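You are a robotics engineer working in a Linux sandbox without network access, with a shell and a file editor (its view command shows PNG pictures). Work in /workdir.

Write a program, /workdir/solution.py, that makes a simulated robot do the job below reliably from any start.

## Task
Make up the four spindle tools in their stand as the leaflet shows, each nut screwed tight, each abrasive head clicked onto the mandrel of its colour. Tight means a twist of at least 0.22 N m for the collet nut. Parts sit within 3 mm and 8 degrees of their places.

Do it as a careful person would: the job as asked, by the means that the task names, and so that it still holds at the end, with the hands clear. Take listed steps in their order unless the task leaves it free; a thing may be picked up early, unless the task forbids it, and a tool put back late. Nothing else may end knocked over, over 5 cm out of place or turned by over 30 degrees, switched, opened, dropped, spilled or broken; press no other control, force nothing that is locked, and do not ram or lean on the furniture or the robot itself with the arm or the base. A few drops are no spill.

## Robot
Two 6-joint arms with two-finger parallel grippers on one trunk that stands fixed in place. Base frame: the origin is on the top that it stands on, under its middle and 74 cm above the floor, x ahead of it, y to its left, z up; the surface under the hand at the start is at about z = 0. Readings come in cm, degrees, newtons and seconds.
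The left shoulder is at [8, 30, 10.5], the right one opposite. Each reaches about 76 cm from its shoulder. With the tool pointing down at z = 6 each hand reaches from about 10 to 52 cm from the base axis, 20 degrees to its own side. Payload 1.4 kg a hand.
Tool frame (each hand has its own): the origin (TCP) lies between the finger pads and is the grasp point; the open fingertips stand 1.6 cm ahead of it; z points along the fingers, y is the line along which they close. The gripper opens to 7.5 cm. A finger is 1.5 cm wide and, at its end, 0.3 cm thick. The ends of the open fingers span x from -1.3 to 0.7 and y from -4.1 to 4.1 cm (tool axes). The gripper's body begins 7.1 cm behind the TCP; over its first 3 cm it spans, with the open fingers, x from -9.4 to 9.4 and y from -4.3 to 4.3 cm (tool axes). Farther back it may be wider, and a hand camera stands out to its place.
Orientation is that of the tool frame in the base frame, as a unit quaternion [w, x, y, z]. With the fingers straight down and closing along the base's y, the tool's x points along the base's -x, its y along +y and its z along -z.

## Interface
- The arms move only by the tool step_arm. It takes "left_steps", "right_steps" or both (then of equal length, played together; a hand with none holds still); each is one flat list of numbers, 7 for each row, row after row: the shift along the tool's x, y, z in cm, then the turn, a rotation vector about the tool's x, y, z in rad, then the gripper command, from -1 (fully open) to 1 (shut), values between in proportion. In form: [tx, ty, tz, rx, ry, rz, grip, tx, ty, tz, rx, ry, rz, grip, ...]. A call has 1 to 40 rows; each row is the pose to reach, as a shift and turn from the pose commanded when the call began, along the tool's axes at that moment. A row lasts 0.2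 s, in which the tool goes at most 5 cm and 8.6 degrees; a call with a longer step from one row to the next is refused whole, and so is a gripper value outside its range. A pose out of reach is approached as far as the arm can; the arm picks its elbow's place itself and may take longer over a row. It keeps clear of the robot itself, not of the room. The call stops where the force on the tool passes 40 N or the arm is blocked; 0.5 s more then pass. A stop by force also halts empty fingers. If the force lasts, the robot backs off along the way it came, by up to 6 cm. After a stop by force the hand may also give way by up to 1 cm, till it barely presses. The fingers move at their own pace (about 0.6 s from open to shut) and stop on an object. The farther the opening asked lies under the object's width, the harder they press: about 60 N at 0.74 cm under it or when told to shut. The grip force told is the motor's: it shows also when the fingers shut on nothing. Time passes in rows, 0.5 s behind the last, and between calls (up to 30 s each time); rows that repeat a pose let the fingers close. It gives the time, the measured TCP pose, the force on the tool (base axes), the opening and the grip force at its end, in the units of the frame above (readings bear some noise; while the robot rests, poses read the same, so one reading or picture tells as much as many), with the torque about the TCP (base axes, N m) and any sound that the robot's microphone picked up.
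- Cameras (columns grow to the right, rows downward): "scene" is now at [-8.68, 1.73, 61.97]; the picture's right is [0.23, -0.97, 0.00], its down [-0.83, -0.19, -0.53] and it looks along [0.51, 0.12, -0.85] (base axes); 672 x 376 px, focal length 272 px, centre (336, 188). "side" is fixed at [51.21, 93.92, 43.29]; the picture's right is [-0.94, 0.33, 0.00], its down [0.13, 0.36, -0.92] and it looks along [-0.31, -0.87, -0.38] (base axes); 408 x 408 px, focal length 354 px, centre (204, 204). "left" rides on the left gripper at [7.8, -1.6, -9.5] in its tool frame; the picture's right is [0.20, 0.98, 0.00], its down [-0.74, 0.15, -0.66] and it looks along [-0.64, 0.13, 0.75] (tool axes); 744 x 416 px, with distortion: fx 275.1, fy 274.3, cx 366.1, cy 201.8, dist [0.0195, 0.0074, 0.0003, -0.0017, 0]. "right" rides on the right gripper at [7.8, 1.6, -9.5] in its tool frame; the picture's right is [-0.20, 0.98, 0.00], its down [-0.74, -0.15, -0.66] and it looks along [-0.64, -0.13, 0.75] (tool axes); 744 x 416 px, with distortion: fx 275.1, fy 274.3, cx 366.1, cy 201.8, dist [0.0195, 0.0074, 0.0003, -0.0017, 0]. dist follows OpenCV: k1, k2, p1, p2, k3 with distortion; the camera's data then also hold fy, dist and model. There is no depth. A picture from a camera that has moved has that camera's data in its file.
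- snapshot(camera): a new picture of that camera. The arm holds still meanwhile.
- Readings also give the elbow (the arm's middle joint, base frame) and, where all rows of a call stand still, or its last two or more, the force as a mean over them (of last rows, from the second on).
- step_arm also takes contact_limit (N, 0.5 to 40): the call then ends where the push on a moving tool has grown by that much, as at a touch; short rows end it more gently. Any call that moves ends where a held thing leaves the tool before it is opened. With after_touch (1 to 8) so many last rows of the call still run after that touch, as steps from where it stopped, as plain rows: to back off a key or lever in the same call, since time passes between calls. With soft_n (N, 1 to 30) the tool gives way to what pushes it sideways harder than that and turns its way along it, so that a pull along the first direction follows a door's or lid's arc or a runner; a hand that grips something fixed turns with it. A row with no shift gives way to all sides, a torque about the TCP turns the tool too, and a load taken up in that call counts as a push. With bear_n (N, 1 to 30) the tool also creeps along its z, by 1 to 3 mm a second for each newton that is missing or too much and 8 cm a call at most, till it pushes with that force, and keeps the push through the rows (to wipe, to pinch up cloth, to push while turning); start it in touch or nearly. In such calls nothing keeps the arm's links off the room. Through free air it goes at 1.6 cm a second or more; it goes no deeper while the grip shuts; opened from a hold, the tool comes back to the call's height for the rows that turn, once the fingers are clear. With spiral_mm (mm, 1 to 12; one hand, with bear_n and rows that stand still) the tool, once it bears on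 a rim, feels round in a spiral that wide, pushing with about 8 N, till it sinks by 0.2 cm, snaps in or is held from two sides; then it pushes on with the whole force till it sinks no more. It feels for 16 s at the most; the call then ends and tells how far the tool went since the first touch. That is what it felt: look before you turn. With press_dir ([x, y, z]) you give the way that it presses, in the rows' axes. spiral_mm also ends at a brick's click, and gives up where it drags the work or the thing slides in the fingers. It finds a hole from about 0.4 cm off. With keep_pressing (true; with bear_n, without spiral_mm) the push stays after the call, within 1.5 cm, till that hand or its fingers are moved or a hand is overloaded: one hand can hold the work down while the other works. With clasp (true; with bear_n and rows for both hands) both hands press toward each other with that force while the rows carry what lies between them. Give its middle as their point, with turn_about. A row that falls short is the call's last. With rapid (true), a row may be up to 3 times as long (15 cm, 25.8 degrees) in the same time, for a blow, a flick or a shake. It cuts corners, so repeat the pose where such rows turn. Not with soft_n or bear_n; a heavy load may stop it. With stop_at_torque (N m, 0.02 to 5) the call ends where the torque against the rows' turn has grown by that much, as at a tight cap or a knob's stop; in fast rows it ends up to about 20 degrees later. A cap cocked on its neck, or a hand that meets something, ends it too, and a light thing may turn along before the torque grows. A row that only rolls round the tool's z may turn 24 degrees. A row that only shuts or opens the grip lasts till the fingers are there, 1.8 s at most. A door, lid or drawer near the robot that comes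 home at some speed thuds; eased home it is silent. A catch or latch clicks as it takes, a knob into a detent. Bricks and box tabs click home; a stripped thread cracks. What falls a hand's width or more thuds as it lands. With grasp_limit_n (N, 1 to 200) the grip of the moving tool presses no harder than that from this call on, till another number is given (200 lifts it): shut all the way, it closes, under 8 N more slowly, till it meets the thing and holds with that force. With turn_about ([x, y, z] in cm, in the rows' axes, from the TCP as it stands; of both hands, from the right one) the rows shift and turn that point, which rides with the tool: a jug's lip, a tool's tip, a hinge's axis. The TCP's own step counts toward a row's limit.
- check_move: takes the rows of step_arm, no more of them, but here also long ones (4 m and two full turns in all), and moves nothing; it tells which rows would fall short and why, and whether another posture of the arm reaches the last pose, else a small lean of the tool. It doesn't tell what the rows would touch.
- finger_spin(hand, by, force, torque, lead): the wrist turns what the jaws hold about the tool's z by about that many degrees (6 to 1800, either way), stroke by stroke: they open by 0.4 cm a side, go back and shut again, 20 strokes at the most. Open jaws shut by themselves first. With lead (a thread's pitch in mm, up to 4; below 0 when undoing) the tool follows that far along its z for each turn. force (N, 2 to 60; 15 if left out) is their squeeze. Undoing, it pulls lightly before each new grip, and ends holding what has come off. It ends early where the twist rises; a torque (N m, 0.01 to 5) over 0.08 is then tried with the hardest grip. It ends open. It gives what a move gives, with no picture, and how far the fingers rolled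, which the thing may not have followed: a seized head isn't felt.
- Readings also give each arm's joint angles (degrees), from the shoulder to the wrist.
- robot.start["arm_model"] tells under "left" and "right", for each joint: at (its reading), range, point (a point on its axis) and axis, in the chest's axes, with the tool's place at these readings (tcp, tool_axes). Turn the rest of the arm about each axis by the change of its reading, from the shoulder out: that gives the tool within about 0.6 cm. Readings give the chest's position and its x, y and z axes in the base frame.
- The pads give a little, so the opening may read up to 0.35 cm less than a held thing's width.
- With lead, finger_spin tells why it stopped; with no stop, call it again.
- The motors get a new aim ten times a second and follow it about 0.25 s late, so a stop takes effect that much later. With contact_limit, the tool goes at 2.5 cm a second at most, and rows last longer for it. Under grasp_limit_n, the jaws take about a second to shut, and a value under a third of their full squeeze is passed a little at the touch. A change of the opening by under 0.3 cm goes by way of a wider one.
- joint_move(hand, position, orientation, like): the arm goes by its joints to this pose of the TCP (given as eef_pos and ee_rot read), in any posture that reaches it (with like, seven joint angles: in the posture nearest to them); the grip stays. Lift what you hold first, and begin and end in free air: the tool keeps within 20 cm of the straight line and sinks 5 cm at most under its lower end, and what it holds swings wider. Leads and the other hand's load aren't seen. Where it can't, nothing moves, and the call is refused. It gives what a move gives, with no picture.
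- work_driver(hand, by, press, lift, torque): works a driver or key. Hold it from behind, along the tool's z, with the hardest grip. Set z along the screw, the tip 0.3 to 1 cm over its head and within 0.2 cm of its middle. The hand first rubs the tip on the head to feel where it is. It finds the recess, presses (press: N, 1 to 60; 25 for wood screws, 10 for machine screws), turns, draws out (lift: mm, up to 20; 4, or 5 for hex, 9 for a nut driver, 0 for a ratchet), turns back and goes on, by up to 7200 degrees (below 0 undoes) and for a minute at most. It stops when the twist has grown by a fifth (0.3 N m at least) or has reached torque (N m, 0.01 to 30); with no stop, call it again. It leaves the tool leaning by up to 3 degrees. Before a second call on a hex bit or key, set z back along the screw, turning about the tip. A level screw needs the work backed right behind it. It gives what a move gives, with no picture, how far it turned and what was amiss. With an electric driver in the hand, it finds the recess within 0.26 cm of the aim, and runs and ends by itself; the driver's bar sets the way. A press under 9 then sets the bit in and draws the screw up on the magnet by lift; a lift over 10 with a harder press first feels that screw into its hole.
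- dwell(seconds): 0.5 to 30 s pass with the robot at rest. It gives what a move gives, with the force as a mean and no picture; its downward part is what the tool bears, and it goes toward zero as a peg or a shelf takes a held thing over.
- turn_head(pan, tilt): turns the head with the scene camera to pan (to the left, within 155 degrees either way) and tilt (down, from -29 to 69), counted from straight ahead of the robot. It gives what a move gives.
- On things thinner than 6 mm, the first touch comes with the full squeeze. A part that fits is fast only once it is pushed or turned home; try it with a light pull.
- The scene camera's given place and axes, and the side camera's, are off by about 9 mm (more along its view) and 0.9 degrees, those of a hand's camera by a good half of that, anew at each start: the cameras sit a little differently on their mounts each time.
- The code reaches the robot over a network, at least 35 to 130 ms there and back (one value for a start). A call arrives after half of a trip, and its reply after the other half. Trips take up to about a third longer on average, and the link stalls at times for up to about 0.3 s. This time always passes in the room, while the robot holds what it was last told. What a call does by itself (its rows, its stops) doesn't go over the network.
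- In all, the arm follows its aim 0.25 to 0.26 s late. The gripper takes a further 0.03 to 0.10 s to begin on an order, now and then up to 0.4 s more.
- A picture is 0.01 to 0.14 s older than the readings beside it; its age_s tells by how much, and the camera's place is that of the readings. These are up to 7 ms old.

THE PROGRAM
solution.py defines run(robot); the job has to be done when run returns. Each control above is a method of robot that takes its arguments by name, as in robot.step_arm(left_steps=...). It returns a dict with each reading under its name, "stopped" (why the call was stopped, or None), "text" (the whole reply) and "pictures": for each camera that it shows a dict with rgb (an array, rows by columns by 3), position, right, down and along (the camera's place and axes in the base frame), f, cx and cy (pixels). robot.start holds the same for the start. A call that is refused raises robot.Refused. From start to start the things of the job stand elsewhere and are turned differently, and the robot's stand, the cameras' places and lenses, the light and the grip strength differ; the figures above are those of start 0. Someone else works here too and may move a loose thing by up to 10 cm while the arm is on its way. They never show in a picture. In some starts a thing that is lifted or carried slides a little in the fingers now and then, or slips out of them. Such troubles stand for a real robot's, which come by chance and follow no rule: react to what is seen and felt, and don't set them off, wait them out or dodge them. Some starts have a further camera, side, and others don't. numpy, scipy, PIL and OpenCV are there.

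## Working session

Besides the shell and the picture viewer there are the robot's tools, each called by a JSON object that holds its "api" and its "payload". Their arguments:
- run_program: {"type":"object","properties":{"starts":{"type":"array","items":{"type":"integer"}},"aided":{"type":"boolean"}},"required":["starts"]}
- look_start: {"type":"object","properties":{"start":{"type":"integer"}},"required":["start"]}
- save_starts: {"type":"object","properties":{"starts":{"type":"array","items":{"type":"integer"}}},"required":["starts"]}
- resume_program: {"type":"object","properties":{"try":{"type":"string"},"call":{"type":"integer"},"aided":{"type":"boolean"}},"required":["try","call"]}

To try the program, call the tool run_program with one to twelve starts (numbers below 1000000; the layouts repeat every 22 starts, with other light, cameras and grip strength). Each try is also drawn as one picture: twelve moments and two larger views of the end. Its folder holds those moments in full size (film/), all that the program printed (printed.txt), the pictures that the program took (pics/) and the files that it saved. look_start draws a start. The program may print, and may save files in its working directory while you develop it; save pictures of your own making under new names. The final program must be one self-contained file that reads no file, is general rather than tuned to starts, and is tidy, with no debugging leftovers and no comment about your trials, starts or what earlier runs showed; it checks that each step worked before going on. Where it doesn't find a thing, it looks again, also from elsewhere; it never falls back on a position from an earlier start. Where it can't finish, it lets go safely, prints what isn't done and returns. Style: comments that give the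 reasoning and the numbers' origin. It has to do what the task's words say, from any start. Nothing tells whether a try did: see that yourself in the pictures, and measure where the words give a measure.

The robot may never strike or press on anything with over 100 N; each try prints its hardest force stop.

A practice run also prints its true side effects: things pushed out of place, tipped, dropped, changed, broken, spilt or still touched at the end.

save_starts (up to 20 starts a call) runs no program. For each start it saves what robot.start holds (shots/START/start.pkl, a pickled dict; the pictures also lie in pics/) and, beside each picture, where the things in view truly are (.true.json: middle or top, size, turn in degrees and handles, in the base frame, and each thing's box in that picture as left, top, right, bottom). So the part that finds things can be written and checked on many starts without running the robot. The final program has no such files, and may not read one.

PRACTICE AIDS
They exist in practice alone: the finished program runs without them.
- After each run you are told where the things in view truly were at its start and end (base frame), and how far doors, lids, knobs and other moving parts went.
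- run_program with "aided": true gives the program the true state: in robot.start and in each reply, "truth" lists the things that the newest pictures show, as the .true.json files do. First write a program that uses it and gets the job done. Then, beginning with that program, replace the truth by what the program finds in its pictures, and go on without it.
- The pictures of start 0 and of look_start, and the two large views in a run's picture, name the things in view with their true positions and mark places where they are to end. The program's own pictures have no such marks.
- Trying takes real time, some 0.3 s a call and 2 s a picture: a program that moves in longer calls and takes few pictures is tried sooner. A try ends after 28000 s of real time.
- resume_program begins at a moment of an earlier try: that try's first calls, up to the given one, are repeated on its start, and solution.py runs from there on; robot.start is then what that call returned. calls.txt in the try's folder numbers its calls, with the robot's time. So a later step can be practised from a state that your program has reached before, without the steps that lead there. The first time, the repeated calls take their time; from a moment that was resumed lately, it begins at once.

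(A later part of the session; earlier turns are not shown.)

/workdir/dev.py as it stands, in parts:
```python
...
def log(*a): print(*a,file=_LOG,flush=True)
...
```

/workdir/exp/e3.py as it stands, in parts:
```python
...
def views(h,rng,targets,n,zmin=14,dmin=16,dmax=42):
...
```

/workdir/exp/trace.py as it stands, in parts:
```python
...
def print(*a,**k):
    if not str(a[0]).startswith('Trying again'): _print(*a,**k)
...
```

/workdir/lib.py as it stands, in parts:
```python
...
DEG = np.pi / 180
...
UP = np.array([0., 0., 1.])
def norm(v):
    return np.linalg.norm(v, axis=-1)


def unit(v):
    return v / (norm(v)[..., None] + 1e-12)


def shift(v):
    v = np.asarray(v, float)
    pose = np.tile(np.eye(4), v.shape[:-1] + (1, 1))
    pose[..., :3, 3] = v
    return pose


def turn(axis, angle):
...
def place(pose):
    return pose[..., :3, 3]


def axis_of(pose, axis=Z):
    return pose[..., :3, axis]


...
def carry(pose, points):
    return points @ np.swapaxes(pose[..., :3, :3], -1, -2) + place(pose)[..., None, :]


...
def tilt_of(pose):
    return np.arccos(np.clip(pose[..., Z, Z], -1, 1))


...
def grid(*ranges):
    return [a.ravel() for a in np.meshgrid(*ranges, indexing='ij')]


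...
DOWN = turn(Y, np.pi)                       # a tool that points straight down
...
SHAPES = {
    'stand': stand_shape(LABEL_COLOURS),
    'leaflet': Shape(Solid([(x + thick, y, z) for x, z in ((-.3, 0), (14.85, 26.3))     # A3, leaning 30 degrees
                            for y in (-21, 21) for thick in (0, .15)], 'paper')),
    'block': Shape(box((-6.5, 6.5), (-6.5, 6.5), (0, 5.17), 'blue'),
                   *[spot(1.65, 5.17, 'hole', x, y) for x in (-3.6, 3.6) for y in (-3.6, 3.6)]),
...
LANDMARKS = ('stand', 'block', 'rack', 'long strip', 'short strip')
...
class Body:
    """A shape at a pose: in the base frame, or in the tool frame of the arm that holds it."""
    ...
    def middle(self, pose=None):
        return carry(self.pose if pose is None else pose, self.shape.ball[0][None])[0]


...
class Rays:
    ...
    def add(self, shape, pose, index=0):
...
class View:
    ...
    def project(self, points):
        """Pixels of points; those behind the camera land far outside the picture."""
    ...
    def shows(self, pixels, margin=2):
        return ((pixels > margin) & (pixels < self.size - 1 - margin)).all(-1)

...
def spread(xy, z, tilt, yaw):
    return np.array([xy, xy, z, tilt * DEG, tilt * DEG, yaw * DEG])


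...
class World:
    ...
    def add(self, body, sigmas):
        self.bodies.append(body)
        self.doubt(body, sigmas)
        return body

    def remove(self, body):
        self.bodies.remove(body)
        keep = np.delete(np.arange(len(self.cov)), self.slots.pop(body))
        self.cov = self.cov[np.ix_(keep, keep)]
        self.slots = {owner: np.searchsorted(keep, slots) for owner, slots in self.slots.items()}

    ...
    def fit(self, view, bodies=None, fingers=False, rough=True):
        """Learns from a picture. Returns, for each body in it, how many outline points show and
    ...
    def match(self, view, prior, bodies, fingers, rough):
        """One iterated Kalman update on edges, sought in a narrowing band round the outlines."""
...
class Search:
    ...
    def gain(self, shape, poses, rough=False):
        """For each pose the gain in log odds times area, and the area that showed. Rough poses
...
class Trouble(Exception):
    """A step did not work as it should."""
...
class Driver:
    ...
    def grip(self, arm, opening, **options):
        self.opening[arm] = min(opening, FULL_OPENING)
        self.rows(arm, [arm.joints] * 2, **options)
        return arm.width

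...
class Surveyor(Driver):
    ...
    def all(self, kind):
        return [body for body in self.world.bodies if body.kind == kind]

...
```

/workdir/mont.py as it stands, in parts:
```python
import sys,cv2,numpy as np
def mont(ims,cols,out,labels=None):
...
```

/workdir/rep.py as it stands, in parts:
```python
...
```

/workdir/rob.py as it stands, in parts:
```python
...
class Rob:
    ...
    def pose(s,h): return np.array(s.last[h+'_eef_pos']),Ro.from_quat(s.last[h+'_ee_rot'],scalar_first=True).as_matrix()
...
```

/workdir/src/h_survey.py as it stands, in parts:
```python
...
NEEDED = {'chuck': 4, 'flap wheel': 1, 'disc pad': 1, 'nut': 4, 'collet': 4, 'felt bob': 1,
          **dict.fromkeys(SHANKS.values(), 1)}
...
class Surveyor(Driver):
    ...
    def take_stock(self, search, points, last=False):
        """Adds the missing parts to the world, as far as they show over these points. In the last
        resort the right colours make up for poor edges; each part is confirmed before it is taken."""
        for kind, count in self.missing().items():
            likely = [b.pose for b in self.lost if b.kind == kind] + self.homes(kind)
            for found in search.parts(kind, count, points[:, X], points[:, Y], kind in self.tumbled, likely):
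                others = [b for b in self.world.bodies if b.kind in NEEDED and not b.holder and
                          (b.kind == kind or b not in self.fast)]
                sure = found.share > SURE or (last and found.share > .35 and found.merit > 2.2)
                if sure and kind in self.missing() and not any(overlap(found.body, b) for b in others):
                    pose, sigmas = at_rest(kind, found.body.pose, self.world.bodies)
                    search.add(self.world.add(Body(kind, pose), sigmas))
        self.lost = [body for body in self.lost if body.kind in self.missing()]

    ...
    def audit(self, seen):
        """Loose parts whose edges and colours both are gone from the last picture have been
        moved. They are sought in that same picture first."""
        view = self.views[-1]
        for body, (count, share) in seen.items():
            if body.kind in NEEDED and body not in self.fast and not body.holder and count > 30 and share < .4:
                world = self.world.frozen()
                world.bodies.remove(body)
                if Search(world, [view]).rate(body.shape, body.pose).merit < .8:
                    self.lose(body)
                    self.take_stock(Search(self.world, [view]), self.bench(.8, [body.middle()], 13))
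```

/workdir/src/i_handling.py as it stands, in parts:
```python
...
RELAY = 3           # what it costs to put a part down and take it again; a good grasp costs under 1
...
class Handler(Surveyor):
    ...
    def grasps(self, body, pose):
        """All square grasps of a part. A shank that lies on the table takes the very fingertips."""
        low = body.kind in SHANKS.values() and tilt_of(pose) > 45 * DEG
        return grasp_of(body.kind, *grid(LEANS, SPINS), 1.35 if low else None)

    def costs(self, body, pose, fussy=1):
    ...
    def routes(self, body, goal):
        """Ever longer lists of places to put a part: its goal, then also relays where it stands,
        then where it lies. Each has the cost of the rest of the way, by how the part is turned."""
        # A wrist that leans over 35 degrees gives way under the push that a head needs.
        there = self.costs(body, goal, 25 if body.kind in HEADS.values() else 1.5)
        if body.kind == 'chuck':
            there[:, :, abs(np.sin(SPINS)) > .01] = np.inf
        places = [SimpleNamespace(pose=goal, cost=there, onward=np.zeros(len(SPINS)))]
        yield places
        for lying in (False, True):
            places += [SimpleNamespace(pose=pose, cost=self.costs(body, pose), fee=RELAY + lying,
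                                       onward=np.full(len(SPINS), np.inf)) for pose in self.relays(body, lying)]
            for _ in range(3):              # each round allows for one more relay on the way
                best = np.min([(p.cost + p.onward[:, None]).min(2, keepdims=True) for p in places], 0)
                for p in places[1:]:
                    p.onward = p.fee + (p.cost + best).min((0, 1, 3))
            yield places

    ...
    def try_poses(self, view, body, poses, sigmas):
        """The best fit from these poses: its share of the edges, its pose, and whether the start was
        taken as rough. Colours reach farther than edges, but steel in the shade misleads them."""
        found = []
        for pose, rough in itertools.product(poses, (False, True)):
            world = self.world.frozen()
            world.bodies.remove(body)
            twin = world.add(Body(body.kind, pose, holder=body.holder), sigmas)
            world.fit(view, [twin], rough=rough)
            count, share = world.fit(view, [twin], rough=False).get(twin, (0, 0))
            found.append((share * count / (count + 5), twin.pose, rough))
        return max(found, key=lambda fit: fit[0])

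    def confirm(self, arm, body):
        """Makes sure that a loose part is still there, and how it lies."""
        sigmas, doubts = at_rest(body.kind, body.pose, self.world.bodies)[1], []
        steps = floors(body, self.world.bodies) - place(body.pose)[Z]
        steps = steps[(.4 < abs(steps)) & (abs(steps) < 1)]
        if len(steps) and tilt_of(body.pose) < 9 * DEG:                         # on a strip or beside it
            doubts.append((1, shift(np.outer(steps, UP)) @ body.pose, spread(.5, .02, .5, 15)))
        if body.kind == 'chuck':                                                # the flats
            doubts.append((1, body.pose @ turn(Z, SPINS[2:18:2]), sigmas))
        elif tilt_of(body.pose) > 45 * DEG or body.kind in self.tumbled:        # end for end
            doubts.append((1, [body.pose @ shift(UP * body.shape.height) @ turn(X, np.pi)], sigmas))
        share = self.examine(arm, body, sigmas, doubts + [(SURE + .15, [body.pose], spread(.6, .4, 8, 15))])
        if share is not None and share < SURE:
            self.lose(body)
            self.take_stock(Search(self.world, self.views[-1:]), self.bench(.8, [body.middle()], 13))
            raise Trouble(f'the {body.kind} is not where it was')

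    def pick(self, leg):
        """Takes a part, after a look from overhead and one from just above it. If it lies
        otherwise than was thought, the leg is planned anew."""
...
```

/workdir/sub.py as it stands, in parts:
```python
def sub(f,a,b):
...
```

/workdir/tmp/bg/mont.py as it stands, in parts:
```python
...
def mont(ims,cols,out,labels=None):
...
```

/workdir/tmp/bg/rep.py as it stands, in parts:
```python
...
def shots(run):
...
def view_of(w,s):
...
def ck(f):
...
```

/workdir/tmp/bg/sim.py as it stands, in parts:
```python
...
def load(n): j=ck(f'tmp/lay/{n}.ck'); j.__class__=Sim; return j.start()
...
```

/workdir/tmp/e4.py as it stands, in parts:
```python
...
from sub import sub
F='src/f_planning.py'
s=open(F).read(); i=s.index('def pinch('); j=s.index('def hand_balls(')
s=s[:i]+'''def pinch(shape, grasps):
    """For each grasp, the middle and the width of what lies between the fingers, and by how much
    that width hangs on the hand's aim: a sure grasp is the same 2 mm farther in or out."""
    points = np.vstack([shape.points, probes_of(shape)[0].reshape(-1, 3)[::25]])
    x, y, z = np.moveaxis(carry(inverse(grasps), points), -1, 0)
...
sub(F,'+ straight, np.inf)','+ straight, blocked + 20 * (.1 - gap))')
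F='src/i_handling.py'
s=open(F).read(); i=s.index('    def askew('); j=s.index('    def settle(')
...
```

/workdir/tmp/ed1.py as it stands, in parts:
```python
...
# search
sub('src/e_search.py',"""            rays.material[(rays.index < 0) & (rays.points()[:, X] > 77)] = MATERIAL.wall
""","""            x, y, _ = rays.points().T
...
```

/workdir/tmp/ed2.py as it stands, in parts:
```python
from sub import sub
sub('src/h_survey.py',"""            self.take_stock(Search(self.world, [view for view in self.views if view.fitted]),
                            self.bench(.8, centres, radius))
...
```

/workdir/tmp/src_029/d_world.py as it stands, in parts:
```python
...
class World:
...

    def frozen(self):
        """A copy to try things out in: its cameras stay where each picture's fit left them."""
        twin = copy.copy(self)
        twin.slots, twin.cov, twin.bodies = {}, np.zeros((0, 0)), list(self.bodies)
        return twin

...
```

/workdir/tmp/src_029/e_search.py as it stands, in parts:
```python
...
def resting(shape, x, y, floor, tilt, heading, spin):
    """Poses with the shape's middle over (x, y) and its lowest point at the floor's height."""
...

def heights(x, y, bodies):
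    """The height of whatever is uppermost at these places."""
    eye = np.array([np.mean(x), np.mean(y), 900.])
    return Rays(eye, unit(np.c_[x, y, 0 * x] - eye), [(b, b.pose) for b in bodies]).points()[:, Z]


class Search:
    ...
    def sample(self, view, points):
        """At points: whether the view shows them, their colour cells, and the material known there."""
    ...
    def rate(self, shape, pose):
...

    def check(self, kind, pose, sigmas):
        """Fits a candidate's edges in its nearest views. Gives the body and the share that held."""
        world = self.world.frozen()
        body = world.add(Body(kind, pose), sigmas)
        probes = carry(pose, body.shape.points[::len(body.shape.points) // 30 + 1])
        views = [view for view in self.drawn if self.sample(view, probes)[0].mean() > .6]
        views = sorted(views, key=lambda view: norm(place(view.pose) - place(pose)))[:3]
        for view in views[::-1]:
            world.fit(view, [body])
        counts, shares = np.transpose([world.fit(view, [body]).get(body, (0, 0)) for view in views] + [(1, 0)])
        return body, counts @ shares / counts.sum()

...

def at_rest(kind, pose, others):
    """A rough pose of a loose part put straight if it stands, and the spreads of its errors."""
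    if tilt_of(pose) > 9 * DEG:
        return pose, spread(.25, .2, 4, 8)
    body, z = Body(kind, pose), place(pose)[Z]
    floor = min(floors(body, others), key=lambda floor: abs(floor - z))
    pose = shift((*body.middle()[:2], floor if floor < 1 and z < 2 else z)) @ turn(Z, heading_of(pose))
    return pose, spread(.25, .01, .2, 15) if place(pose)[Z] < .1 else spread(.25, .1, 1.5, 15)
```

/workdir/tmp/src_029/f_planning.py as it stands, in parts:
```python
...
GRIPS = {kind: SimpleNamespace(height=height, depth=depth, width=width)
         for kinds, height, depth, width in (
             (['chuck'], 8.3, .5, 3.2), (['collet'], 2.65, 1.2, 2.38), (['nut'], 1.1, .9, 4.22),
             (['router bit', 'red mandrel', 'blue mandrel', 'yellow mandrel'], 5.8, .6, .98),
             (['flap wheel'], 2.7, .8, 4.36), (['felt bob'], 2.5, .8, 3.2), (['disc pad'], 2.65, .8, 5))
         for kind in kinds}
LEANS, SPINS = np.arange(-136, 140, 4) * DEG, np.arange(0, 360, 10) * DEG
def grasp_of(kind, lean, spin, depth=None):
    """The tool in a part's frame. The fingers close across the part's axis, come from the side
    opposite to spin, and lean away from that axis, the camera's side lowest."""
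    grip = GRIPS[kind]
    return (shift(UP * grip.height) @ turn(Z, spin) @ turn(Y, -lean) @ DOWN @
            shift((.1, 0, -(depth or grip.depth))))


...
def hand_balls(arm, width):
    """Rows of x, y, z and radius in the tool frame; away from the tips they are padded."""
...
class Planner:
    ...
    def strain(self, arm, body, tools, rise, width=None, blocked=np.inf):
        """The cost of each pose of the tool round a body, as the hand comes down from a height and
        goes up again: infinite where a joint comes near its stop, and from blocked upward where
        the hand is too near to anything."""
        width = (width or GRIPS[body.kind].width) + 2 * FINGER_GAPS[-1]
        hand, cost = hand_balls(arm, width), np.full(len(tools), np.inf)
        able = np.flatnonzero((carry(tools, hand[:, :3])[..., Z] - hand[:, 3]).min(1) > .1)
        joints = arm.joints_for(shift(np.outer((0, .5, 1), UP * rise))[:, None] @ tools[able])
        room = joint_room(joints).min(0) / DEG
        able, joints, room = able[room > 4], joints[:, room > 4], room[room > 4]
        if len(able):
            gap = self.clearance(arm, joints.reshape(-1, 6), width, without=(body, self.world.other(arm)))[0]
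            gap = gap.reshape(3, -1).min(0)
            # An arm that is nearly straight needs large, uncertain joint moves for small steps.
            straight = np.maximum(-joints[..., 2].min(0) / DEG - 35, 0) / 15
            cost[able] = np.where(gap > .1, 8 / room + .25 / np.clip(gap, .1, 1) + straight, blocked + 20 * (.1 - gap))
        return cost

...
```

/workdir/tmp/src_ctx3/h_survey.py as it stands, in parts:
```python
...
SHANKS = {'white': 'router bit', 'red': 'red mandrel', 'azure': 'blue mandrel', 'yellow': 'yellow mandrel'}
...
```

View /workdir/runs/030_start37/o0539_right.jpg

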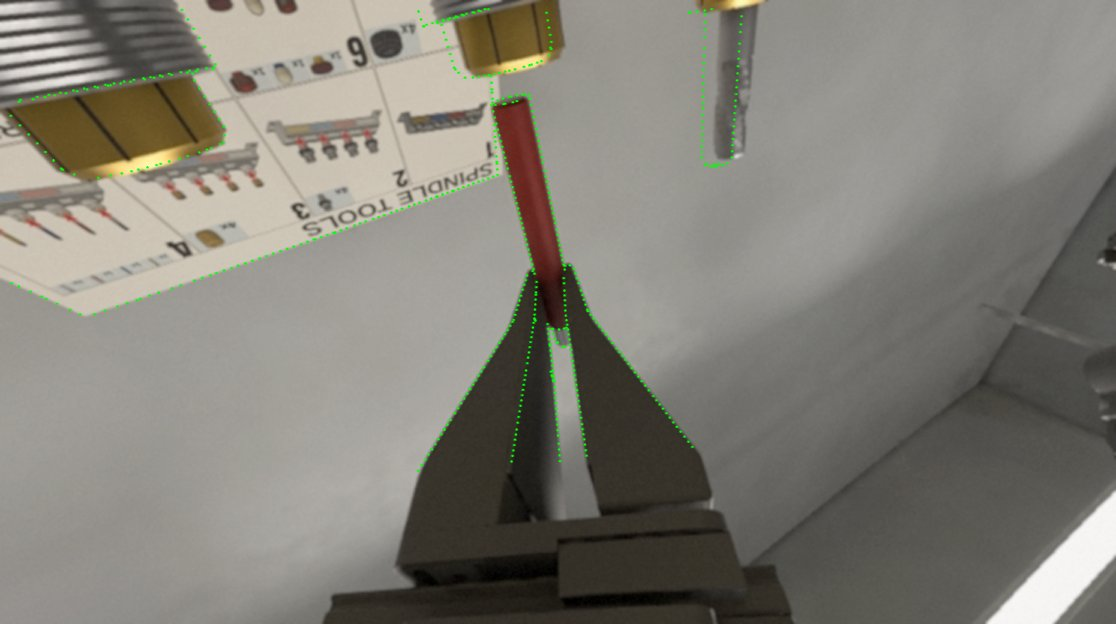

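```bash
cd /workdir; export OMP_NUM_THREADS=1; cat crop.py | head -20; ls runs/030_start37/o0{394,401,403,407,503}*; grep -n 'felt bob' runs/030_start{24,35,43,28}/log.txt | grep -v STOCK | awk -F: '$2>0' | grep 'search\|see\|LOSE\|INJECT' | tail -40 | cut -c1-230
```

```text
"""crop.py run x0 y0 x1 y1 scale cols calls... : overlays (1.5x coords /1.5) side by side -> tmp/a.png"""
import sys,glob,cv2
from mont import mont
run=sys.argv[1]; x0,y0,x1,y1=[int(1.5*float(a)) for a in sys.argv[2:6]]; s=float(sys.argv[6])/1.5; cols=int(sys.argv[7]); C=sys.argv[8:]
mont([cv2.resize(cv2.imread(glob.glob(f'runs/{run}/o{int(c):04d}_*.jpg')[0])[y0:y1,x0:x1],None,fx=s,fy=s,interpolation=cv2.INTER_CUBIC if s>1 else cv2.INTER_AREA) for c in C],cols,'tmp/a.png',C)
runs/030_start37/o0394_left.jpg
runs/030_start37/o0401_left.jpg
runs/030_start37/o0403_left.jpg
runs/030_start37/o0407_left.jpg
runs/030_start37/o0503_right.jpg
runs/030_start35/log.txt:623:[696 t1474] LOSE felt bob (15.00,0.59,0.00) t0.0 y10.0
runs/030_start35/log.txt:624:  search felt bob 0s (15,0,0.0) t0 g2 m1.5 s0.36 | (15,0,0.0) t0 g2 m1.4 s0.34
runs/030_start35/log.txt:633:  search felt bob 0s (15,0,-0.0) t0 g15 m2.3 s0.58 | (15,0,-0.0) t0 g13 m1.6 s0.60 | (15,-1,0.6) t50 g3 m0.4 s0.47
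runs/030_start35/log.txt:638:[711 t1519] see felt bob (14.90,0.47,-0.00) t0.0 y0.0 share 0.89  tries [0.81 0.33]
runs/030_start35/log.txt:640:[713 t1521] see felt bob (14.87,0.46,-0.00) t0.0 y-0.0 share 0.87  tries [0.82 0.26]
runs/030_start35/log.txt:643:[720 t1528] see felt bob H (0.64,0.02,3.27) t159.3 y41.8 share 0.87 -> (14.88,0.27,3.07) t0.9 y0.1 tries [0.73 0.83]
runs/030_start35/log.txt:645:[722 t1536] see felt bob H (0.63,0.02,3.28) t159.4 y41.8 share 0.95 -> (33.10,18.84,18.16) t0.6 y119.7 tries [0.89 0.9 ]
runs/030_start35/log.txt:647:[725 t1539] see felt bob H (0.63,0.02,3.28) t159.5 y41.7 share 0.98 -> (33.06,18.90,16.62) t0.1 y119.9 tries [0.91 0.91]
runs/030_start35/log.txt:653:[730 t1546] see felt bob (33.04,18.88,14.73) t0.1 y119.7 share 0.96  tries [0.91]
runs/030_start43/log.txt:36:  search felt bob 4s (45,-20,-0.0) t0 g25 m2.5 s0.89 | (42,-29,-0.0) t0 g1 m0.6 s0.07 | (42,19,1.6) t88 g0 m0.4 s0.05
runs/030_start43/log.txt:477:[480 t1060] see felt bob (45.48,-20.11,0.00) t0.0 y0.0 share 0.9  tries [0.8]
runs/030_start43/log.txt:479:[482 t1062] see felt bob (45.46,-20.23,0.00) t0.0 y-0.0 share 0.64  tries [0.62 0.57]
runs/030_start43/log.txt:482:[487 t1067] see felt bob H (0.72,-0.00,3.06) t158.8 y-148.0 share 0.89 -> (45.71,-20.16,2.98) t0.8 y0.1 tries [0.84 0.89]
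runs/030_start43/log.txt:483:[488 t1070] INJECT DROP felt bob (39.43,-12.87,16.80) t9.7 y-0.2
runs/030_start43/log.txt:486:[490 t1073] LOSE felt bob (39.47,-12.95,16.84) t9.7 y-0.3
runs/030_start43/log.txt:492:  search felt bob 1s (37,-21,1.4) t82 g3 m2.0 s0.08 | (38,-20,0.0) t0 g1 m1.1 s0.00
runs/030_start43/log.txt:500:  search felt bob 1s (39,-19,-0.0) t0 g3 m0.9 s0.12 | (61,-13,5.0) t180 g10 m1.6 s0.00 | (36,-21,5.0) t180 g0 m0.5 s0.00 | (37,-22,1.9) t94 g30 m3.0 s0.00 | (33,-19,7.7) t92 g2 m2.2 s0.00
runs/030_start43/log.txt:518:  search felt bob 2s (37,-22,1.6) t88 g53 m3.1 s0.65 | (38,-21,2.9) t110 g40 m2.9 s0.39 | (37,-22,2.1) t96 g60 m3.0 s0.33 | (37,-22,5.0) t179 g14 m0.8 s0.38 | (38,-19,0.0) t0 g12 m3.0 s0.04
runs/030_start28/log.txt:36:  search felt bob 4s (55,-32,-0.0) t0 g27 m2.9 s0.75 | (55,-32,0.6) t31 g15 m1.7 s0.33
runs/030_start28/log.txt:582:[739 t1634] see felt bob (55.21,-32.44,0.01) t0.0 y-0.0 share 1.0  tries [0.91]
runs/030_start28/log.txt:584:[741 t1636] see felt bob (55.25,-32.18,0.01) t0.0 y0.0 share 0.96  tries [0.9]
runs/030_start28/log.txt:587:[748 t1642] see felt bob H (0.94,-0.00,2.97) t155.0 y-137.4 share 0.92 -> (55.26,-32.10,3.17) t1.0 y0.1 tries [0.88 0.88]
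runs/030_start28/log.txt:588:[749 t1644] INJECT DROP felt bob (54.79,-32.65,5.86) t3.0 y-0.5
runs/030_start28/log.txt:590:[751 t1646] LOSE felt bob (54.90,-32.71,6.15) t3.2 y-0.6
runs/030_start28/log.txt:597:  search felt bob 0s 
runs/030_start28/log.txt:606:  search felt bob 1s (62,-51,1.6) t86 g108 m3.7 s0.55 | (61,-50,2.9) t113 g70 m3.0 s0.51 | (64,-52,-0.0) t0 g37 m3.6 s0.41 | (60,-50,4.9) t180 g42 m1.6 s0.31 | (65,-52,-0.0) t0 g33 m3.4 s0.22 | (62,-50
runs/030_start28/log.txt:670:[867 t1915] see felt bob (62.10,-51.25,1.59) t91.7 y68.3 share 0.87  tries [0.52 0.2  0.81]
runs/030_start28/log.txt:673:[870 t1928] see felt bob (61.85,-51.12,1.72) t91.3 y70.8 share 0.79  tries [0.77 0.51]
runs/030_start28/log.txt:676:[877 t1935] see felt bob H (1.68,0.08,-1.25) t44.2 y64.1 share 0.82 -> (62.06,-51.40,5.04) t89.6 y74.3 tries [0.65 0.8 ]
runs/030_start28/log.txt:679:[880 t1954] see felt bob H (1.69,0.09,-1.27) t44.2 y64.3 share 0.7 -> (13.65,-1.60,4.96) t90.4 y149.9 tries [0.7]
runs/030_start28/log.txt:684:[890 t1985] see felt bob (13.56,-1.53,1.63) t91.5 y151.8 share 0.59  tries [0.4  0.28 0.52]
runs/030_start28/log.txt:687:[892 t1993] see felt bob (13.45,-1.41,1.66) t92.5 y149.5 share 0.58  tries [0.57 0.29 0.55]
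runs/030_start28/log.txt:690:[898 t2000] see felt bob H (-1.80,0.00,2.55) t136.3 y-67.5 share 0.95 -> (13.39,-1.41,4.84) t92.5 y149.0 tries [0.85 0.83]
runs/030_start28/log.txt:693:[901 t2018] see felt bob H (-1.77,0.00,2.51) t136.1 y-67.6 share 0.98 -> (36.20,30.24,8.34) t0.7 y-0.1 tries [0.9]
runs/030_start28/log.txt:697:[907 t2032] see felt bob (36.08,29.76,5.21) t0.6 y0.2 share 1.0  tries [0.93 0.43]
runs/030_start28/log.txt:699:[909 t2033] see felt bob (36.09,29.76,5.19) t0.6 y0.2 share 0.98  tries [0.94 0.3 ]
runs/030_start28/log.txt:702:[915 t2040] see felt bob H (0.83,0.00,3.09) t155.1 y-180.0 share 0.96 -> (36.17,29.80,8.37) t1.2 y0.2 tries [0.88 0.91]
runs/030_start28/log.txt:704:[917 t2044] see felt bob H (0.80,-0.00,3.12) t155.0 y-180.0 share 0.86 -> (33.31,-1.33,18.00) t0.4 y-49.9 tries [0.82 0.86]
runs/030_start28/log.txt:706:[921 t2047] see felt bob H (0.78,-0.00,3.14) t155.0 y-180.0 share 0.92 -> (32.98,-1.12,16.47) t0.3 y-50.0 tries [0.87 0.88]
runs/030_start28/log.txt:712:[926 t2054] see felt bob (33.06,-1.15,14.68) t0.2 y-50.0 share 0.9  tries [0.88]
```

```bash
cd /workdir; export OMP_NUM_THREADS=1; cat > a_tmp.py <<'E'
from rep import *
S={s[0]:s for s in shots('030_start37')}
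from mont import mont
I=[cv2.resize(cv2.imread(S[n][2])[20:260,260:460],None,fx=2.2,fy=2.2,interpolation=cv2.INTER_CUBIC) for n in (394,401,407)]
mont(I,3,'tmp/a.png',['394','401','407'])
E
python a_tmp.py
```

```text
(no output)
```

View /workdir/tmp/a.png

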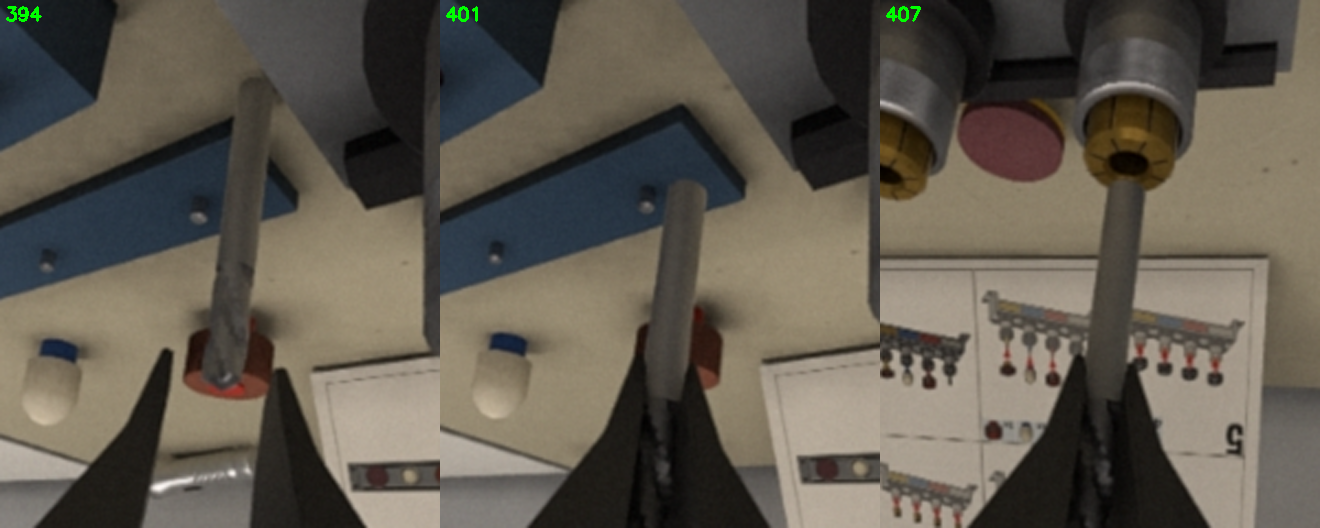

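View /workdir/runs/030_start37/o0503_right.jpg

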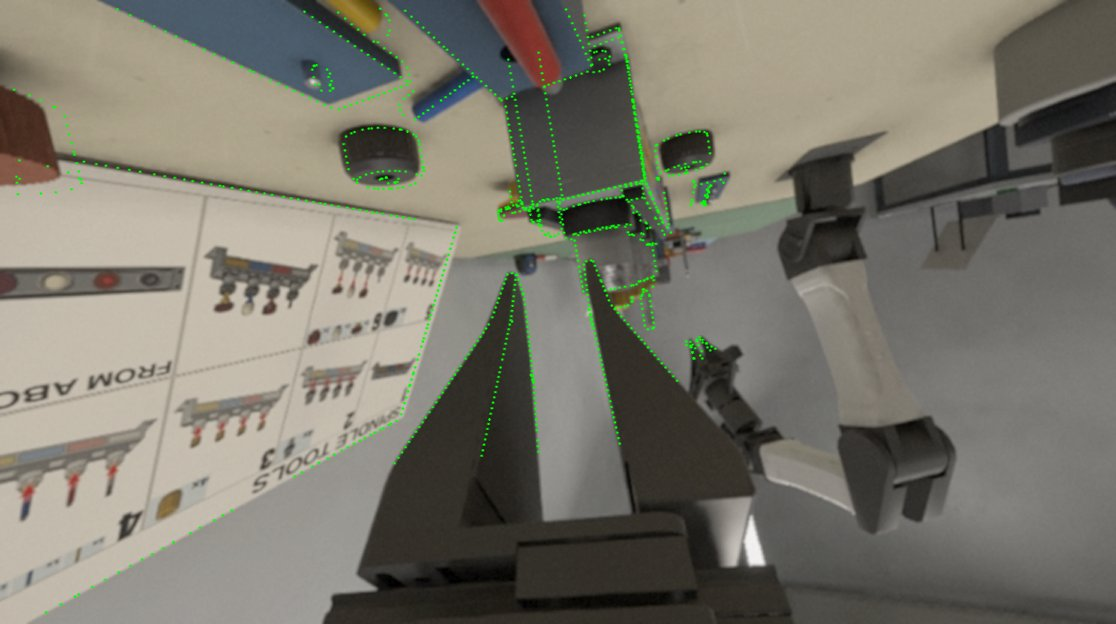

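```bash
cd /workdir; grep 'see \(router\|red man\|blue man\|yellow man\)' runs/030_start*/log.txt | grep -v ' H ' | awk '{for(i=1;i<=NF;i++) if($i ~ /^t[0-9]+\.[0-9]$/){t=substr($i,2)+0; if(t>45) print; break}}' | sed 's/runs.030_start//; s/.log.txt//; s/ t[0-9]*\]/]/' | cut -c1-120 | awk '{k=$1; sub(/:.*/,"",k); c[k $3]++; if(c[k $3]<=4) print}'
```

```text
24:[336] see router bit (34.65,-46.63,0.46) t87.9 y-35.6 share 0.88  tries [0.81 0.74]
24:[339] see router bit (39.72,-39.23,0.88) t90.1 y-34.9 share 0.73  tries [0.63 0.67]
24:[341] see router bit (39.67,-39.19,1.00) t91.6 y-34.4 share 0.72  tries [0.7  0.71]
24:[356] see router bit (20.93,-5.52,0.73) t92.8 y-24.5 share 0.81  tries [0.75 0.77]
24:[362] see blue mandrel (43.96,-33.38,1.23) t89.2 y-84.1 share 0.93  tries [0.84 0.76]
24:[364] see blue mandrel (43.94,-33.38,1.27) t89.1 y-84.5 share 0.97  tries [0.87 0.81]
24:[381] see yellow mandrel (40.80,-33.01,0.91) t74.5 y-121.7 share 0.93  tries [0.9  0.79]
24:[384] see yellow mandrel (40.85,-32.96,0.97) t72.4 y-122.8 share 0.79  tries [0.84 0.8 ]
26:[348] see router bit (31.97,4.58,0.84) t93.5 y93.0 share 0.66  tries [0.65 0.58 0.61]
26:[351] see router bit (32.23,4.53,0.83) t94.9 y95.3 share 0.57  tries [0.57 0.56 0.54]
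26:[353] see router bit (41.21,4.87,0.17) t84.9 y96.7 share 0.79  tries [0.76 0.79]
26:[357] see router bit (41.22,4.82,0.13) t86.7 y94.3 share 0.61  tries [0.55 0.52 0.56]
26:[362] see blue mandrel (27.12,-13.25,0.07) t91.7 y75.6 share 0.87  tries [0.75 0.83]
26:[376] see blue mandrel (26.99,-13.12,0.37) t90.2 y75.7 share 0.97  tries [0.91 0.73]
26:[378] see blue mandrel (27.07,-13.19,0.25) t90.9 y75.8 share 0.91  tries [0.86 0.81]
26:[400] see blue mandrel (26.95,-13.05,0.37) t90.2 y75.8 share 0.97  tries [0.91 0.71]
28:[376] see red mandrel (17.94,22.80,0.44) t89.6 y81.8 share 0.98  tries [0.91 0.74]
28:[378] see red mandrel (18.03,22.79,0.38) t90.1 y81.0 share 0.91  tries [0.89 0.61]
28:[389] see red mandrel (17.95,22.80,0.47) t90.1 y81.0 share 0.88  tries [0.82 0.78]
28:[392] see red mandrel (17.93,22.83,0.40) t89.3 y81.2 share 0.9  tries [0.86 0.56]
35:[380] see router bit (37.50,16.61,0.60) t92.5 y18.3 share 0.97  tries [0.91 0.86]
35:[391] see router bit (40.72,8.30,0.47) t85.6 y-160.3 share 0.44  tries [0.39 0.4  0.37]
35:[403] see router bit (37.49,16.72,0.61) t90.5 y20.9 share 0.97  tries [0.92 0.89]
35:[406] see router bit (40.80,8.07,0.68) t85.9 y19.3 share 0.65  tries [0.58 0.63 0.53]
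37:[484] see red mandrel (24.23,2.50,7.14) t90.7 y83.8 share 0.98  tries [0.85 0.5 ]
37:[488] see red mandrel (24.09,2.54,7.17) t89.5 y86.0 share 0.87  tries [0.82 0.54]
37:[525] see red mandrel (26.58,-27.10,3.52) t89.9 y176.5 share 0.91  tries [0.78 0.75]
37:[527] see red mandrel (26.55,-27.09,3.55) t89.8 y176.4 share 0.96  tries [0.93 0.63]
37:[565] see blue mandrel (35.43,-13.79,0.17) t90.4 y109.2 share 0.98  tries [0.78 0.87]
37:[567] see yellow mandrel (32.44,-20.67,0.54) t92.1 y175.3 share 0.91  tries [0.85 0.69]
37:[570] see yellow mandrel (32.43,-20.59,0.49) t91.2 y175.2 share 0.9  tries [0.84 0.56]
37:[586] see yellow mandrel (18.70,-13.60,0.48) t92.6 y-5.2 share 0.92  tries [0.87 0.63]
37:[629] see yellow mandrel (18.63,-13.72,0.50) t90.5 y174.5 share 0.96  tries [0.84 0.69]
37:[648] see blue mandrel (35.38,-13.82,0.35) t89.1 y110.8 share 0.95  tries [0.88 0.72]
37:[650] see blue mandrel (35.47,-13.84,0.25) t91.2 y108.0 share 0.93  tries [0.86 0.8 ]
39:[329] see blue mandrel (37.69,-41.94,0.44) t47.3 y-36.0 share 0.86  tries [0.79 0.26]
39:[332] see blue mandrel (37.70,-41.98,0.40) t48.4 y-36.3 share 0.97  tries [0.83 0.48]
39:[341] see blue mandrel (37.70,-41.98,0.40) t48.4 y-36.3 share 0.1  tries [0.3  0.05 0.  ]
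39:[364] see router bit (42.14,-31.39,0.40) t85.3 y-160.8 share 0.73  tries [0.61 0.62 0.65]
39:[366] see router bit (39.06,-23.07,1.13) t95.0 y-161.5 share 0.7  tries [0.63 0.66]
39:[368] see router bit (39.11,-23.21,1.10) t97.6 y-163.1 share 0.75  tries [0.72 0.64]
39:[371] see router bit (39.10,-23.15,1.06) t98.0 y-163.3 share 0.64  tries [0.58 0.6  0.54]
39:[390] see blue mandrel (37.79,-41.04,3.55) t89.9 y96.7 share 0.94  tries [0.89 0.76]
42:[374] see blue mandrel (40.15,-20.37,0.88) t68.3 y-82.2 share 0.98  tries [0.91 0.84]
42:[376] see blue mandrel (40.12,-20.42,1.04) t68.3 y-82.3 share 1.0  tries [0.95 0.87]
42:[394] see blue mandrel (15.12,1.20,0.14) t75.4 y-46.1 share 0.93  tries [0.88 0.47]
42:[396] see blue mandrel (14.76,1.02,-0.01) t85.0 y-44.5 share 0.9  tries [0.83 0.72]
43:[343] see router bit (39.88,-21.79,0.41) t90.9 y174.2 share 0.67  tries [0.61 0.57 0.63]
43:[345] see yellow mandrel (36.69,-28.41,0.53) t90.4 y-112.9 share 0.98  tries [0.88 0.7 ]
43:[348] see yellow mandrel (36.68,-28.40,0.44) t89.4 y-110.2 share 0.96  tries [0.91 0.69]
43:[366] see yellow mandrel (10.85,0.47,0.49) t90.0 y90.0 share 0.21  tries [0.08 0.21 0.1 ]
43:[369] see yellow mandrel (12.13,4.84,0.32) t83.0 y50.8 share 0.96  tries [0.92 0.77]
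43:[399] see router bit (39.93,-21.64,0.52) t92.7 y-5.6 share 0.64  tries [0.58 0.53 0.56]
43:[401] see router bit (39.93,-21.36,0.56) t94.9 y-4.5 share 0.77  tries [0.69 0.61]
43:[403] see router bit (40.90,-12.51,-0.08) t84.0 y-4.4 share 0.86  tries [0.76 0.8 ]
```

```bash
cd /workdir; export OMP_NUM_THREADS=1; cat > lying.py <<'E'
"""Collects (world, view, kind, pose) for each look at a lying shank in run 030 -> tmp/lying.pkl"""
from rep import *
import re
out=[]
for st in (24,26,28,35,37,39,42,43):
    run=f'030_start{st}'; S={s[0]:s for s in shots(run)}; cks=sorted((int(f.split('_')[-1][:-3]),f) for f in glob.glob(f'runs/{run}/leg_*.ck'))
    for l in open(f'runs/{run}/log.txt'):
        m=re.match(r'\[(\d+) t\d+\] see (router bit|\w+ mandrel) \((.*?)\) t([\d.]+) y(\S+) share ([\d.]+)',l)
        if not m or float(m[4])<45 or float(m[6])<.5: continue
        out.append((run,int(m[1]),[f for n,f in cks if n<int(m[1])][-1],S[int(m[1])],m[2],eval(m[3]),float(m[4]),float(m[5])))
pickle.dump(out,open('tmp/lying.pkl','wb')); print(len(out))
E
python lying.py; cat > a_tmp.py <<'E'
from rep import *
from mont import mont
I=[];N=[];K=[]
for run,n,f,s,kind,p,t,y in pickle.load(open('tmp/lying.pkl','rb')):
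    if kind!='router bit': continue
    j=ck(f); w=j.world; v=view_of(w,s); b=j.all(kind)[0]; w.fit(v,[x for x in w.bodies if x is not b])
    best=[]
    for h in np.arange(0,360,30)*DEG:   # heading of the axis is not logged: search
        pass
    S=Search(type('W',(),{})) if 0 else None
    w.remove(b); se=Search(w,[v]); sh=SHAPES[kind]
    H=np.arange(0,360,4)*DEG; P=shift(p)@turn(Z,H)@turn(Y,t*DEG); k=se.gain(sh,P)[0].argmax()
    b=w.add(Body(kind,P[k]),spread(.1,.1,1,3)); w.fit(v,[b],rough=False); sh_=w.fit(v,[b],rough=False).get(b,(0,0))
    z,a=grid(np.linspace(-.5,9.5,200),np.linspace(-.8,.8,32)); eye=(place(v.pose)-place(b.pose))@b.pose[:3,:3]; e=unit(eye*(1,1,0)); c=np.cross(UP,e)
    pts=np.outer(z,UP)+np.outer(a,c)+np.outer(np.sqrt(np.maximum(.49**2-a**2,0)),e)
    u=v.project(carry(b.pose,pts)).reshape(200,32,2).astype(np.float32)
    im=cv2.remap(v.rgb,u,None,cv2.INTER_LINEAR).transpose(1,0,2)[...,::-1]; I.append(cv2.resize(np.clip(im*1.5,0,255).astype(np.uint8),None,fx=2,fy=2)); N.append(f'{run[-2:]}:{n} d{norm(eye-UP*4.5):.0f}')
    K.append((run,n,v,b.pose))
pickle.dump([(r,n,v.rgb,v.pose,v.focal,v.centre,v.lens,P) for r,n,v,P in K],open('tmp/bits.pkl','wb'))
mont([np.vstack([np.zeros((26,400,3),np.uint8),i]) for i in I],3,'tmp/a.png',N)
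E
python a_tmp.py
```

```text
89
```

View /workdir/tmp/a.png

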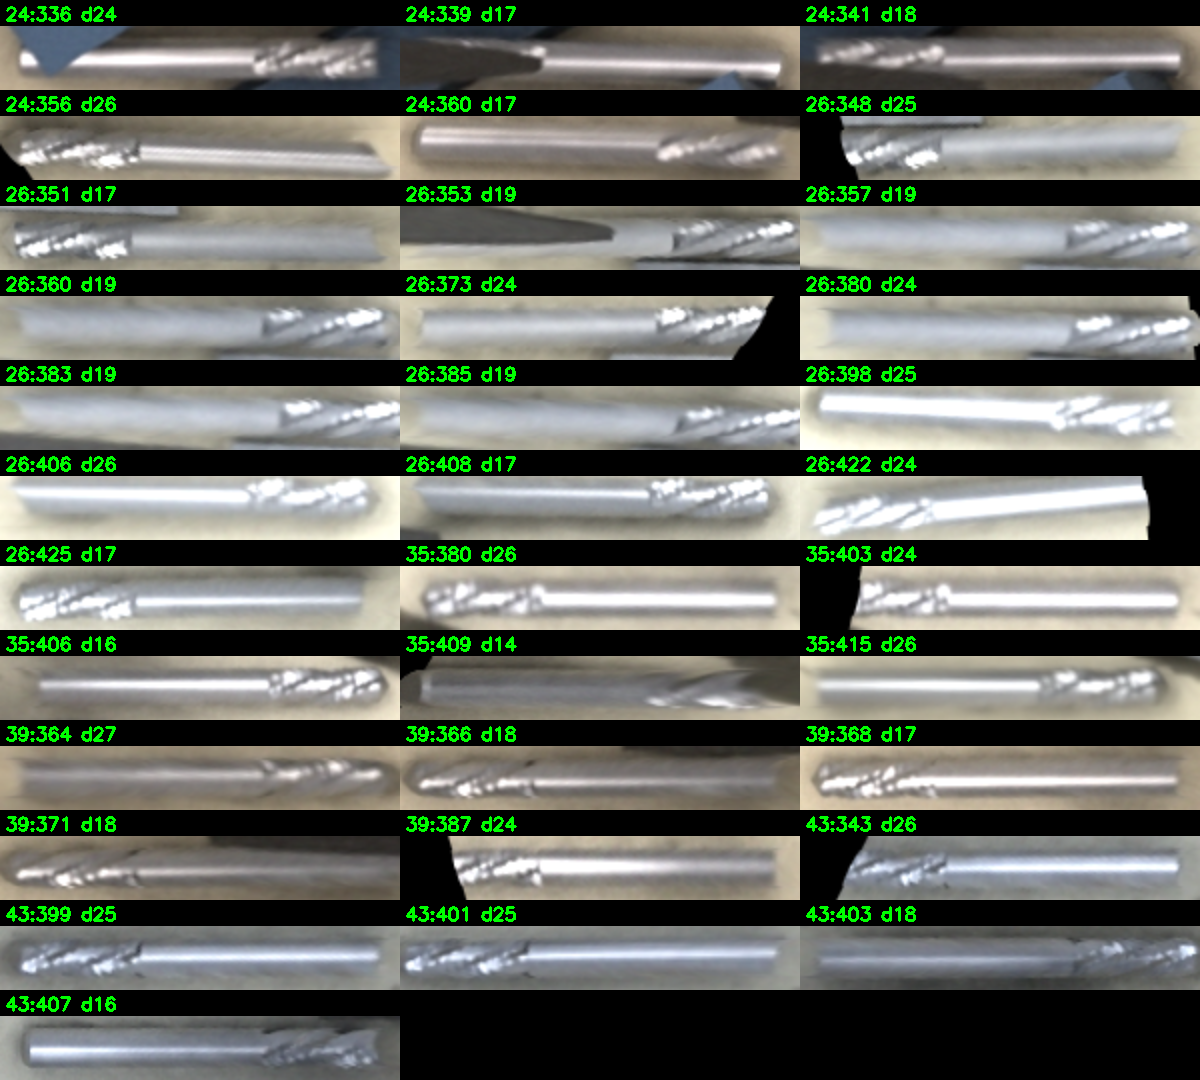

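```bash
cd /workdir; export OMP_NUM_THREADS=1; cp -r src tmp/src_030; cat > e1.py <<'E'
from sub import sub
# --- world without a body
sub('src/d_world.py','''    def frozen(self):
        """A copy to try things out in: its cameras stay where each picture's fit left them."""
        twin = copy.copy(self)
        twin.slots, twin.cov, twin.bodies = {}, np.zeros((0, 0)), list(self.bodies)
''','''    def frozen(self, without=None):
        """A copy to try things out in: its cameras stay where each picture's fit left them."""
        twin = copy.copy(self)
        twin.slots, twin.cov = {}, np.zeros((0, 0))
        twin.bodies = [body for body in self.bodies if body is not without]
''')
sub('src/i_handling.py','''            world = self.world.frozen()
            world.bodies.remove(body)
''','''            world = self.world.frozen(body)
''')
sub('src/h_survey.py','''            if body.kind in NEEDED and body not in self.fast and not body.holder and count > 30 and share < .4:
                world = self.world.frozen()
                world.bodies.remove(body)
                if Search(world, [view]).rate(body.shape, body.pose).merit < .8:
''','''            if body.kind in NEEDED and body not in self.fast and not body.holder and count > 30 and share < .4:
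                whole = view.shows(view.project(carry(body.pose, body.shape.points))).all()
                if whole and Search(self.world.frozen(body), [view]).rate(body.shape, body.pose).merit < .8:
''')
# --- lying shanks
sub('src/e_search.py','''    def check(self, kind, pose, sigmas):''','''    def flutes_up(self, pose):
        """The router bit's pose, end for end if need be. Its outline is the same both ways, but
        the flutes on its top 3 cm glint and mottle, while the shank is smooth."""
        along, across = grid(np.r_[.7:2.6:.15, 6.4:8.3:.15], (-.2, 0, .2))
        mottle = np.zeros(2)
        for view in self.drawn:
            sideways = unit(np.cross(axis_of(pose), place(view.pose - pose)))
            points = place(pose) + np.outer(along, axis_of(pose)) + np.outer(across, sideways)
            shown = self.sample(view, points)[0].reshape(2, -1, 3)
            shown = shown[:, 1:] & shown[:, :-1]
            if shown.mean((1, 2)).min() > .4:
                column, row = np.clip(view.project(points) + .5, 0, view.size - 1).astype(int).T
                steps = abs(np.diff(view.rgb[row, column].mean(1).reshape(2, -1, 3), axis=1))
                mottle += [np.percentile(end[seen], 70) for end, seen in zip(steps, shown)]
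        return end_for_end(SHAPES['router bit'], pose) if mottle[0] > 1.5 * mottle[1] else pose

    def check(self, kind, pose, sigmas):''')
sub('src/e_search.py','''def heights(x, y, bodies):''','''def end_for_end(shape, pose):
    return pose @ shift(UP * shape.height) @ turn(X, np.pi)


def heights(x, y, bodies):''')
sub('src/e_search.py','''    """A rough pose of a loose part put straight if it stands, and the spreads of its errors."""
    if tilt_of(pose) > 9 * DEG:
        return pose, spread(.25, .2, 4, 8)
    body, z = Body(kind, pose), place(pose)[Z]
''','''    """A rough pose of a loose part put straight if it stands, and the spreads of its errors."""
    if kind in SHANKS.values() and abs(pose[Z, Z]) < .7:
        return laid_flat(Body(kind, pose), others)
    if tilt_of(pose) > 9 * DEG:
        return pose, spread(.25, .2, 4, 8)
    body, z = Body(kind, pose), place(pose)[Z]
''')
sub('src/e_search.py','''def at_rest(kind, pose, others):''','''def laid_flat(body, others):
    """A picture tells the height of a thin shank only to half its width. So unless it lies
    across a step it is taken to be flat on what is under it, its own y axis level."""
    line = carry(body.pose, np.outer(np.linspace(.05, .95, 12), UP * body.shape.height))
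    (x, y, z), heading = body.middle(), np.arctan2(body.pose[Y, Z], body.pose[X, Z])
    under = heights(line[:, X], line[:, Y], [b for b in others if b.kind in LANDMARKS])
    under[under > line[:, Z] + .6] = 0      # that is over it, or beside it
    floor = under.max()
    carried = min(under[:6].max(), under[6:].max()) > floor - .1
    if carried and abs(z - body.shape.radius - floor) < .7 and abs(body.pose[Z, Z]) < .17:
        return resting(body.shape, x, y, floor, np.pi / 2, heading, heading), spread(.25, .02, .3, 8)
    level = shift(place(body.pose)) @ turn(Z, heading) @ turn(Y, tilt_of(body.pose))
    return shift(UP * max(body.shape.radius - line[:, Z].min(), 0)) @ level, spread(.25, .2, 4, 8)


def at_rest(kind, pose, others):''')
sub('src/h_survey.py','''                    pose, sigmas = at_rest(kind, found.body.pose, self.world.bodies)
''','''                    pose = found.body.pose
                    if kind == 'router bit' and kind in self.tumbled:
                        pose = search.flutes_up(pose)
                    pose, sigmas = at_rest(kind, pose, self.world.bodies)
''')
sub('src/i_handling.py','''        sigmas, doubts = at_rest(body.kind, body.pose, self.world.bodies)[1], []
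''','''        (pose, sigmas), doubts = at_rest(body.kind, body.pose, self.world.bodies), []
        if tilt_of(pose) > 45 * DEG:
            body.pose = pose
''')
sub('src/i_handling.py','''        elif tilt_of(body.pose) > 45 * DEG or body.kind in self.tumbled:        # end for end
            doubts.append((1, [body.pose @ shift(UP * body.shape.height) @ turn(X, np.pi)], sigmas))
''','''        elif body.kind != 'router bit' and (tilt_of(body.pose) > 45 * DEG or body.kind in self.tumbled):
            doubts.append((1, [end_for_end(body.shape, body.pose)], sigmas))
''')
sub('src/i_handling.py','''            raise Trouble(f'the {body.kind} is not where it was')
''','''            raise Trouble(f'the {body.kind} is not where it was')
        if body.kind == 'router bit' and body.kind in self.tumbled and self.views[-1].fitted:
            body.pose = Search(self.world.frozen(body), self.views[-1:]).flutes_up(body.pose)
''')
sub('src/i_handling.py','''        """All square grasps of a part. A shank that lies on the table takes the very fingertips."""
        low = body.kind in SHANKS.values() and tilt_of(pose) > 45 * DEG
        return grasp_of(body.kind, *grid(LEANS, SPINS), 1.35 if low else None)
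''','''        """All square grasps of a part. A shank that lies takes the very fingertips: at every lean
        their lowest corner stays 0.37 cm below its axis, just clear of what it lies on."""
        leans, spins = grid(LEANS, SPINS)
        if body.kind not in SHANKS.values() or abs(pose[Z, Z]) > .7:
            return grasp_of(body.kind, leans, spins)
        corner = np.where(leans > 0, -.34, .66), np.where(leans > 0, .66, -.34)
        below = np.maximum(*(-np.sign(leans) * np.cos(leans) * x for x in corner))
        return grasp_of(body.kind, leans, spins, 1.66 - (.37 - below) / abs(np.sin(leans)).clip(.7))
''')
sub('src/f_planning.py','''    grip = GRIPS[kind]
    return (shift(UP * grip.height) @ turn(Z, spin) @ turn(Y, -lean) @ DOWN @
            shift((.1, 0, -(depth or grip.depth))))
''','''    grip = GRIPS[kind]
    offset = shift((.1, 0, 0) - np.multiply.outer(grip.depth if depth is None else depth, UP))
    return shift(UP * grip.height) @ turn(Z, spin) @ turn(Y, -lean) @ DOWN @ offset
''')
sub('src/f_planning.py','''        hand, cost = hand_balls(arm, width), np.full(len(tools), np.inf)
''','''        hand, cost = hand_balls(arm, width), np.full(len(tools), np.inf)
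        if body.kind in SHANKS.values():    # so thin that the fingertips may brush what it lies on
            tools = shift(UP * .15) @ tools
''')
sub('src/i_handling.py','''            there[:, :, abs(np.sin(SPINS)) > .01] = np.inf
''','''            there[:, :, abs(np.sin(SPINS)) > .01] = np.inf
        if body.kind in SHANKS.values():    # a level hand's camera looks up, and cannot aim at the bore
            there[:, abs(LEANS) > 70 * DEG] += 2 * RELAY
''')
E
python e1.py; cat sub.py
```

```text
def sub(f,a,b):
    f='/workdir/'+f; s=open(f).read(); assert s.count(a)==1,(f,a,s.count(a)); open(f,'w').write(s.replace(a,b))
```

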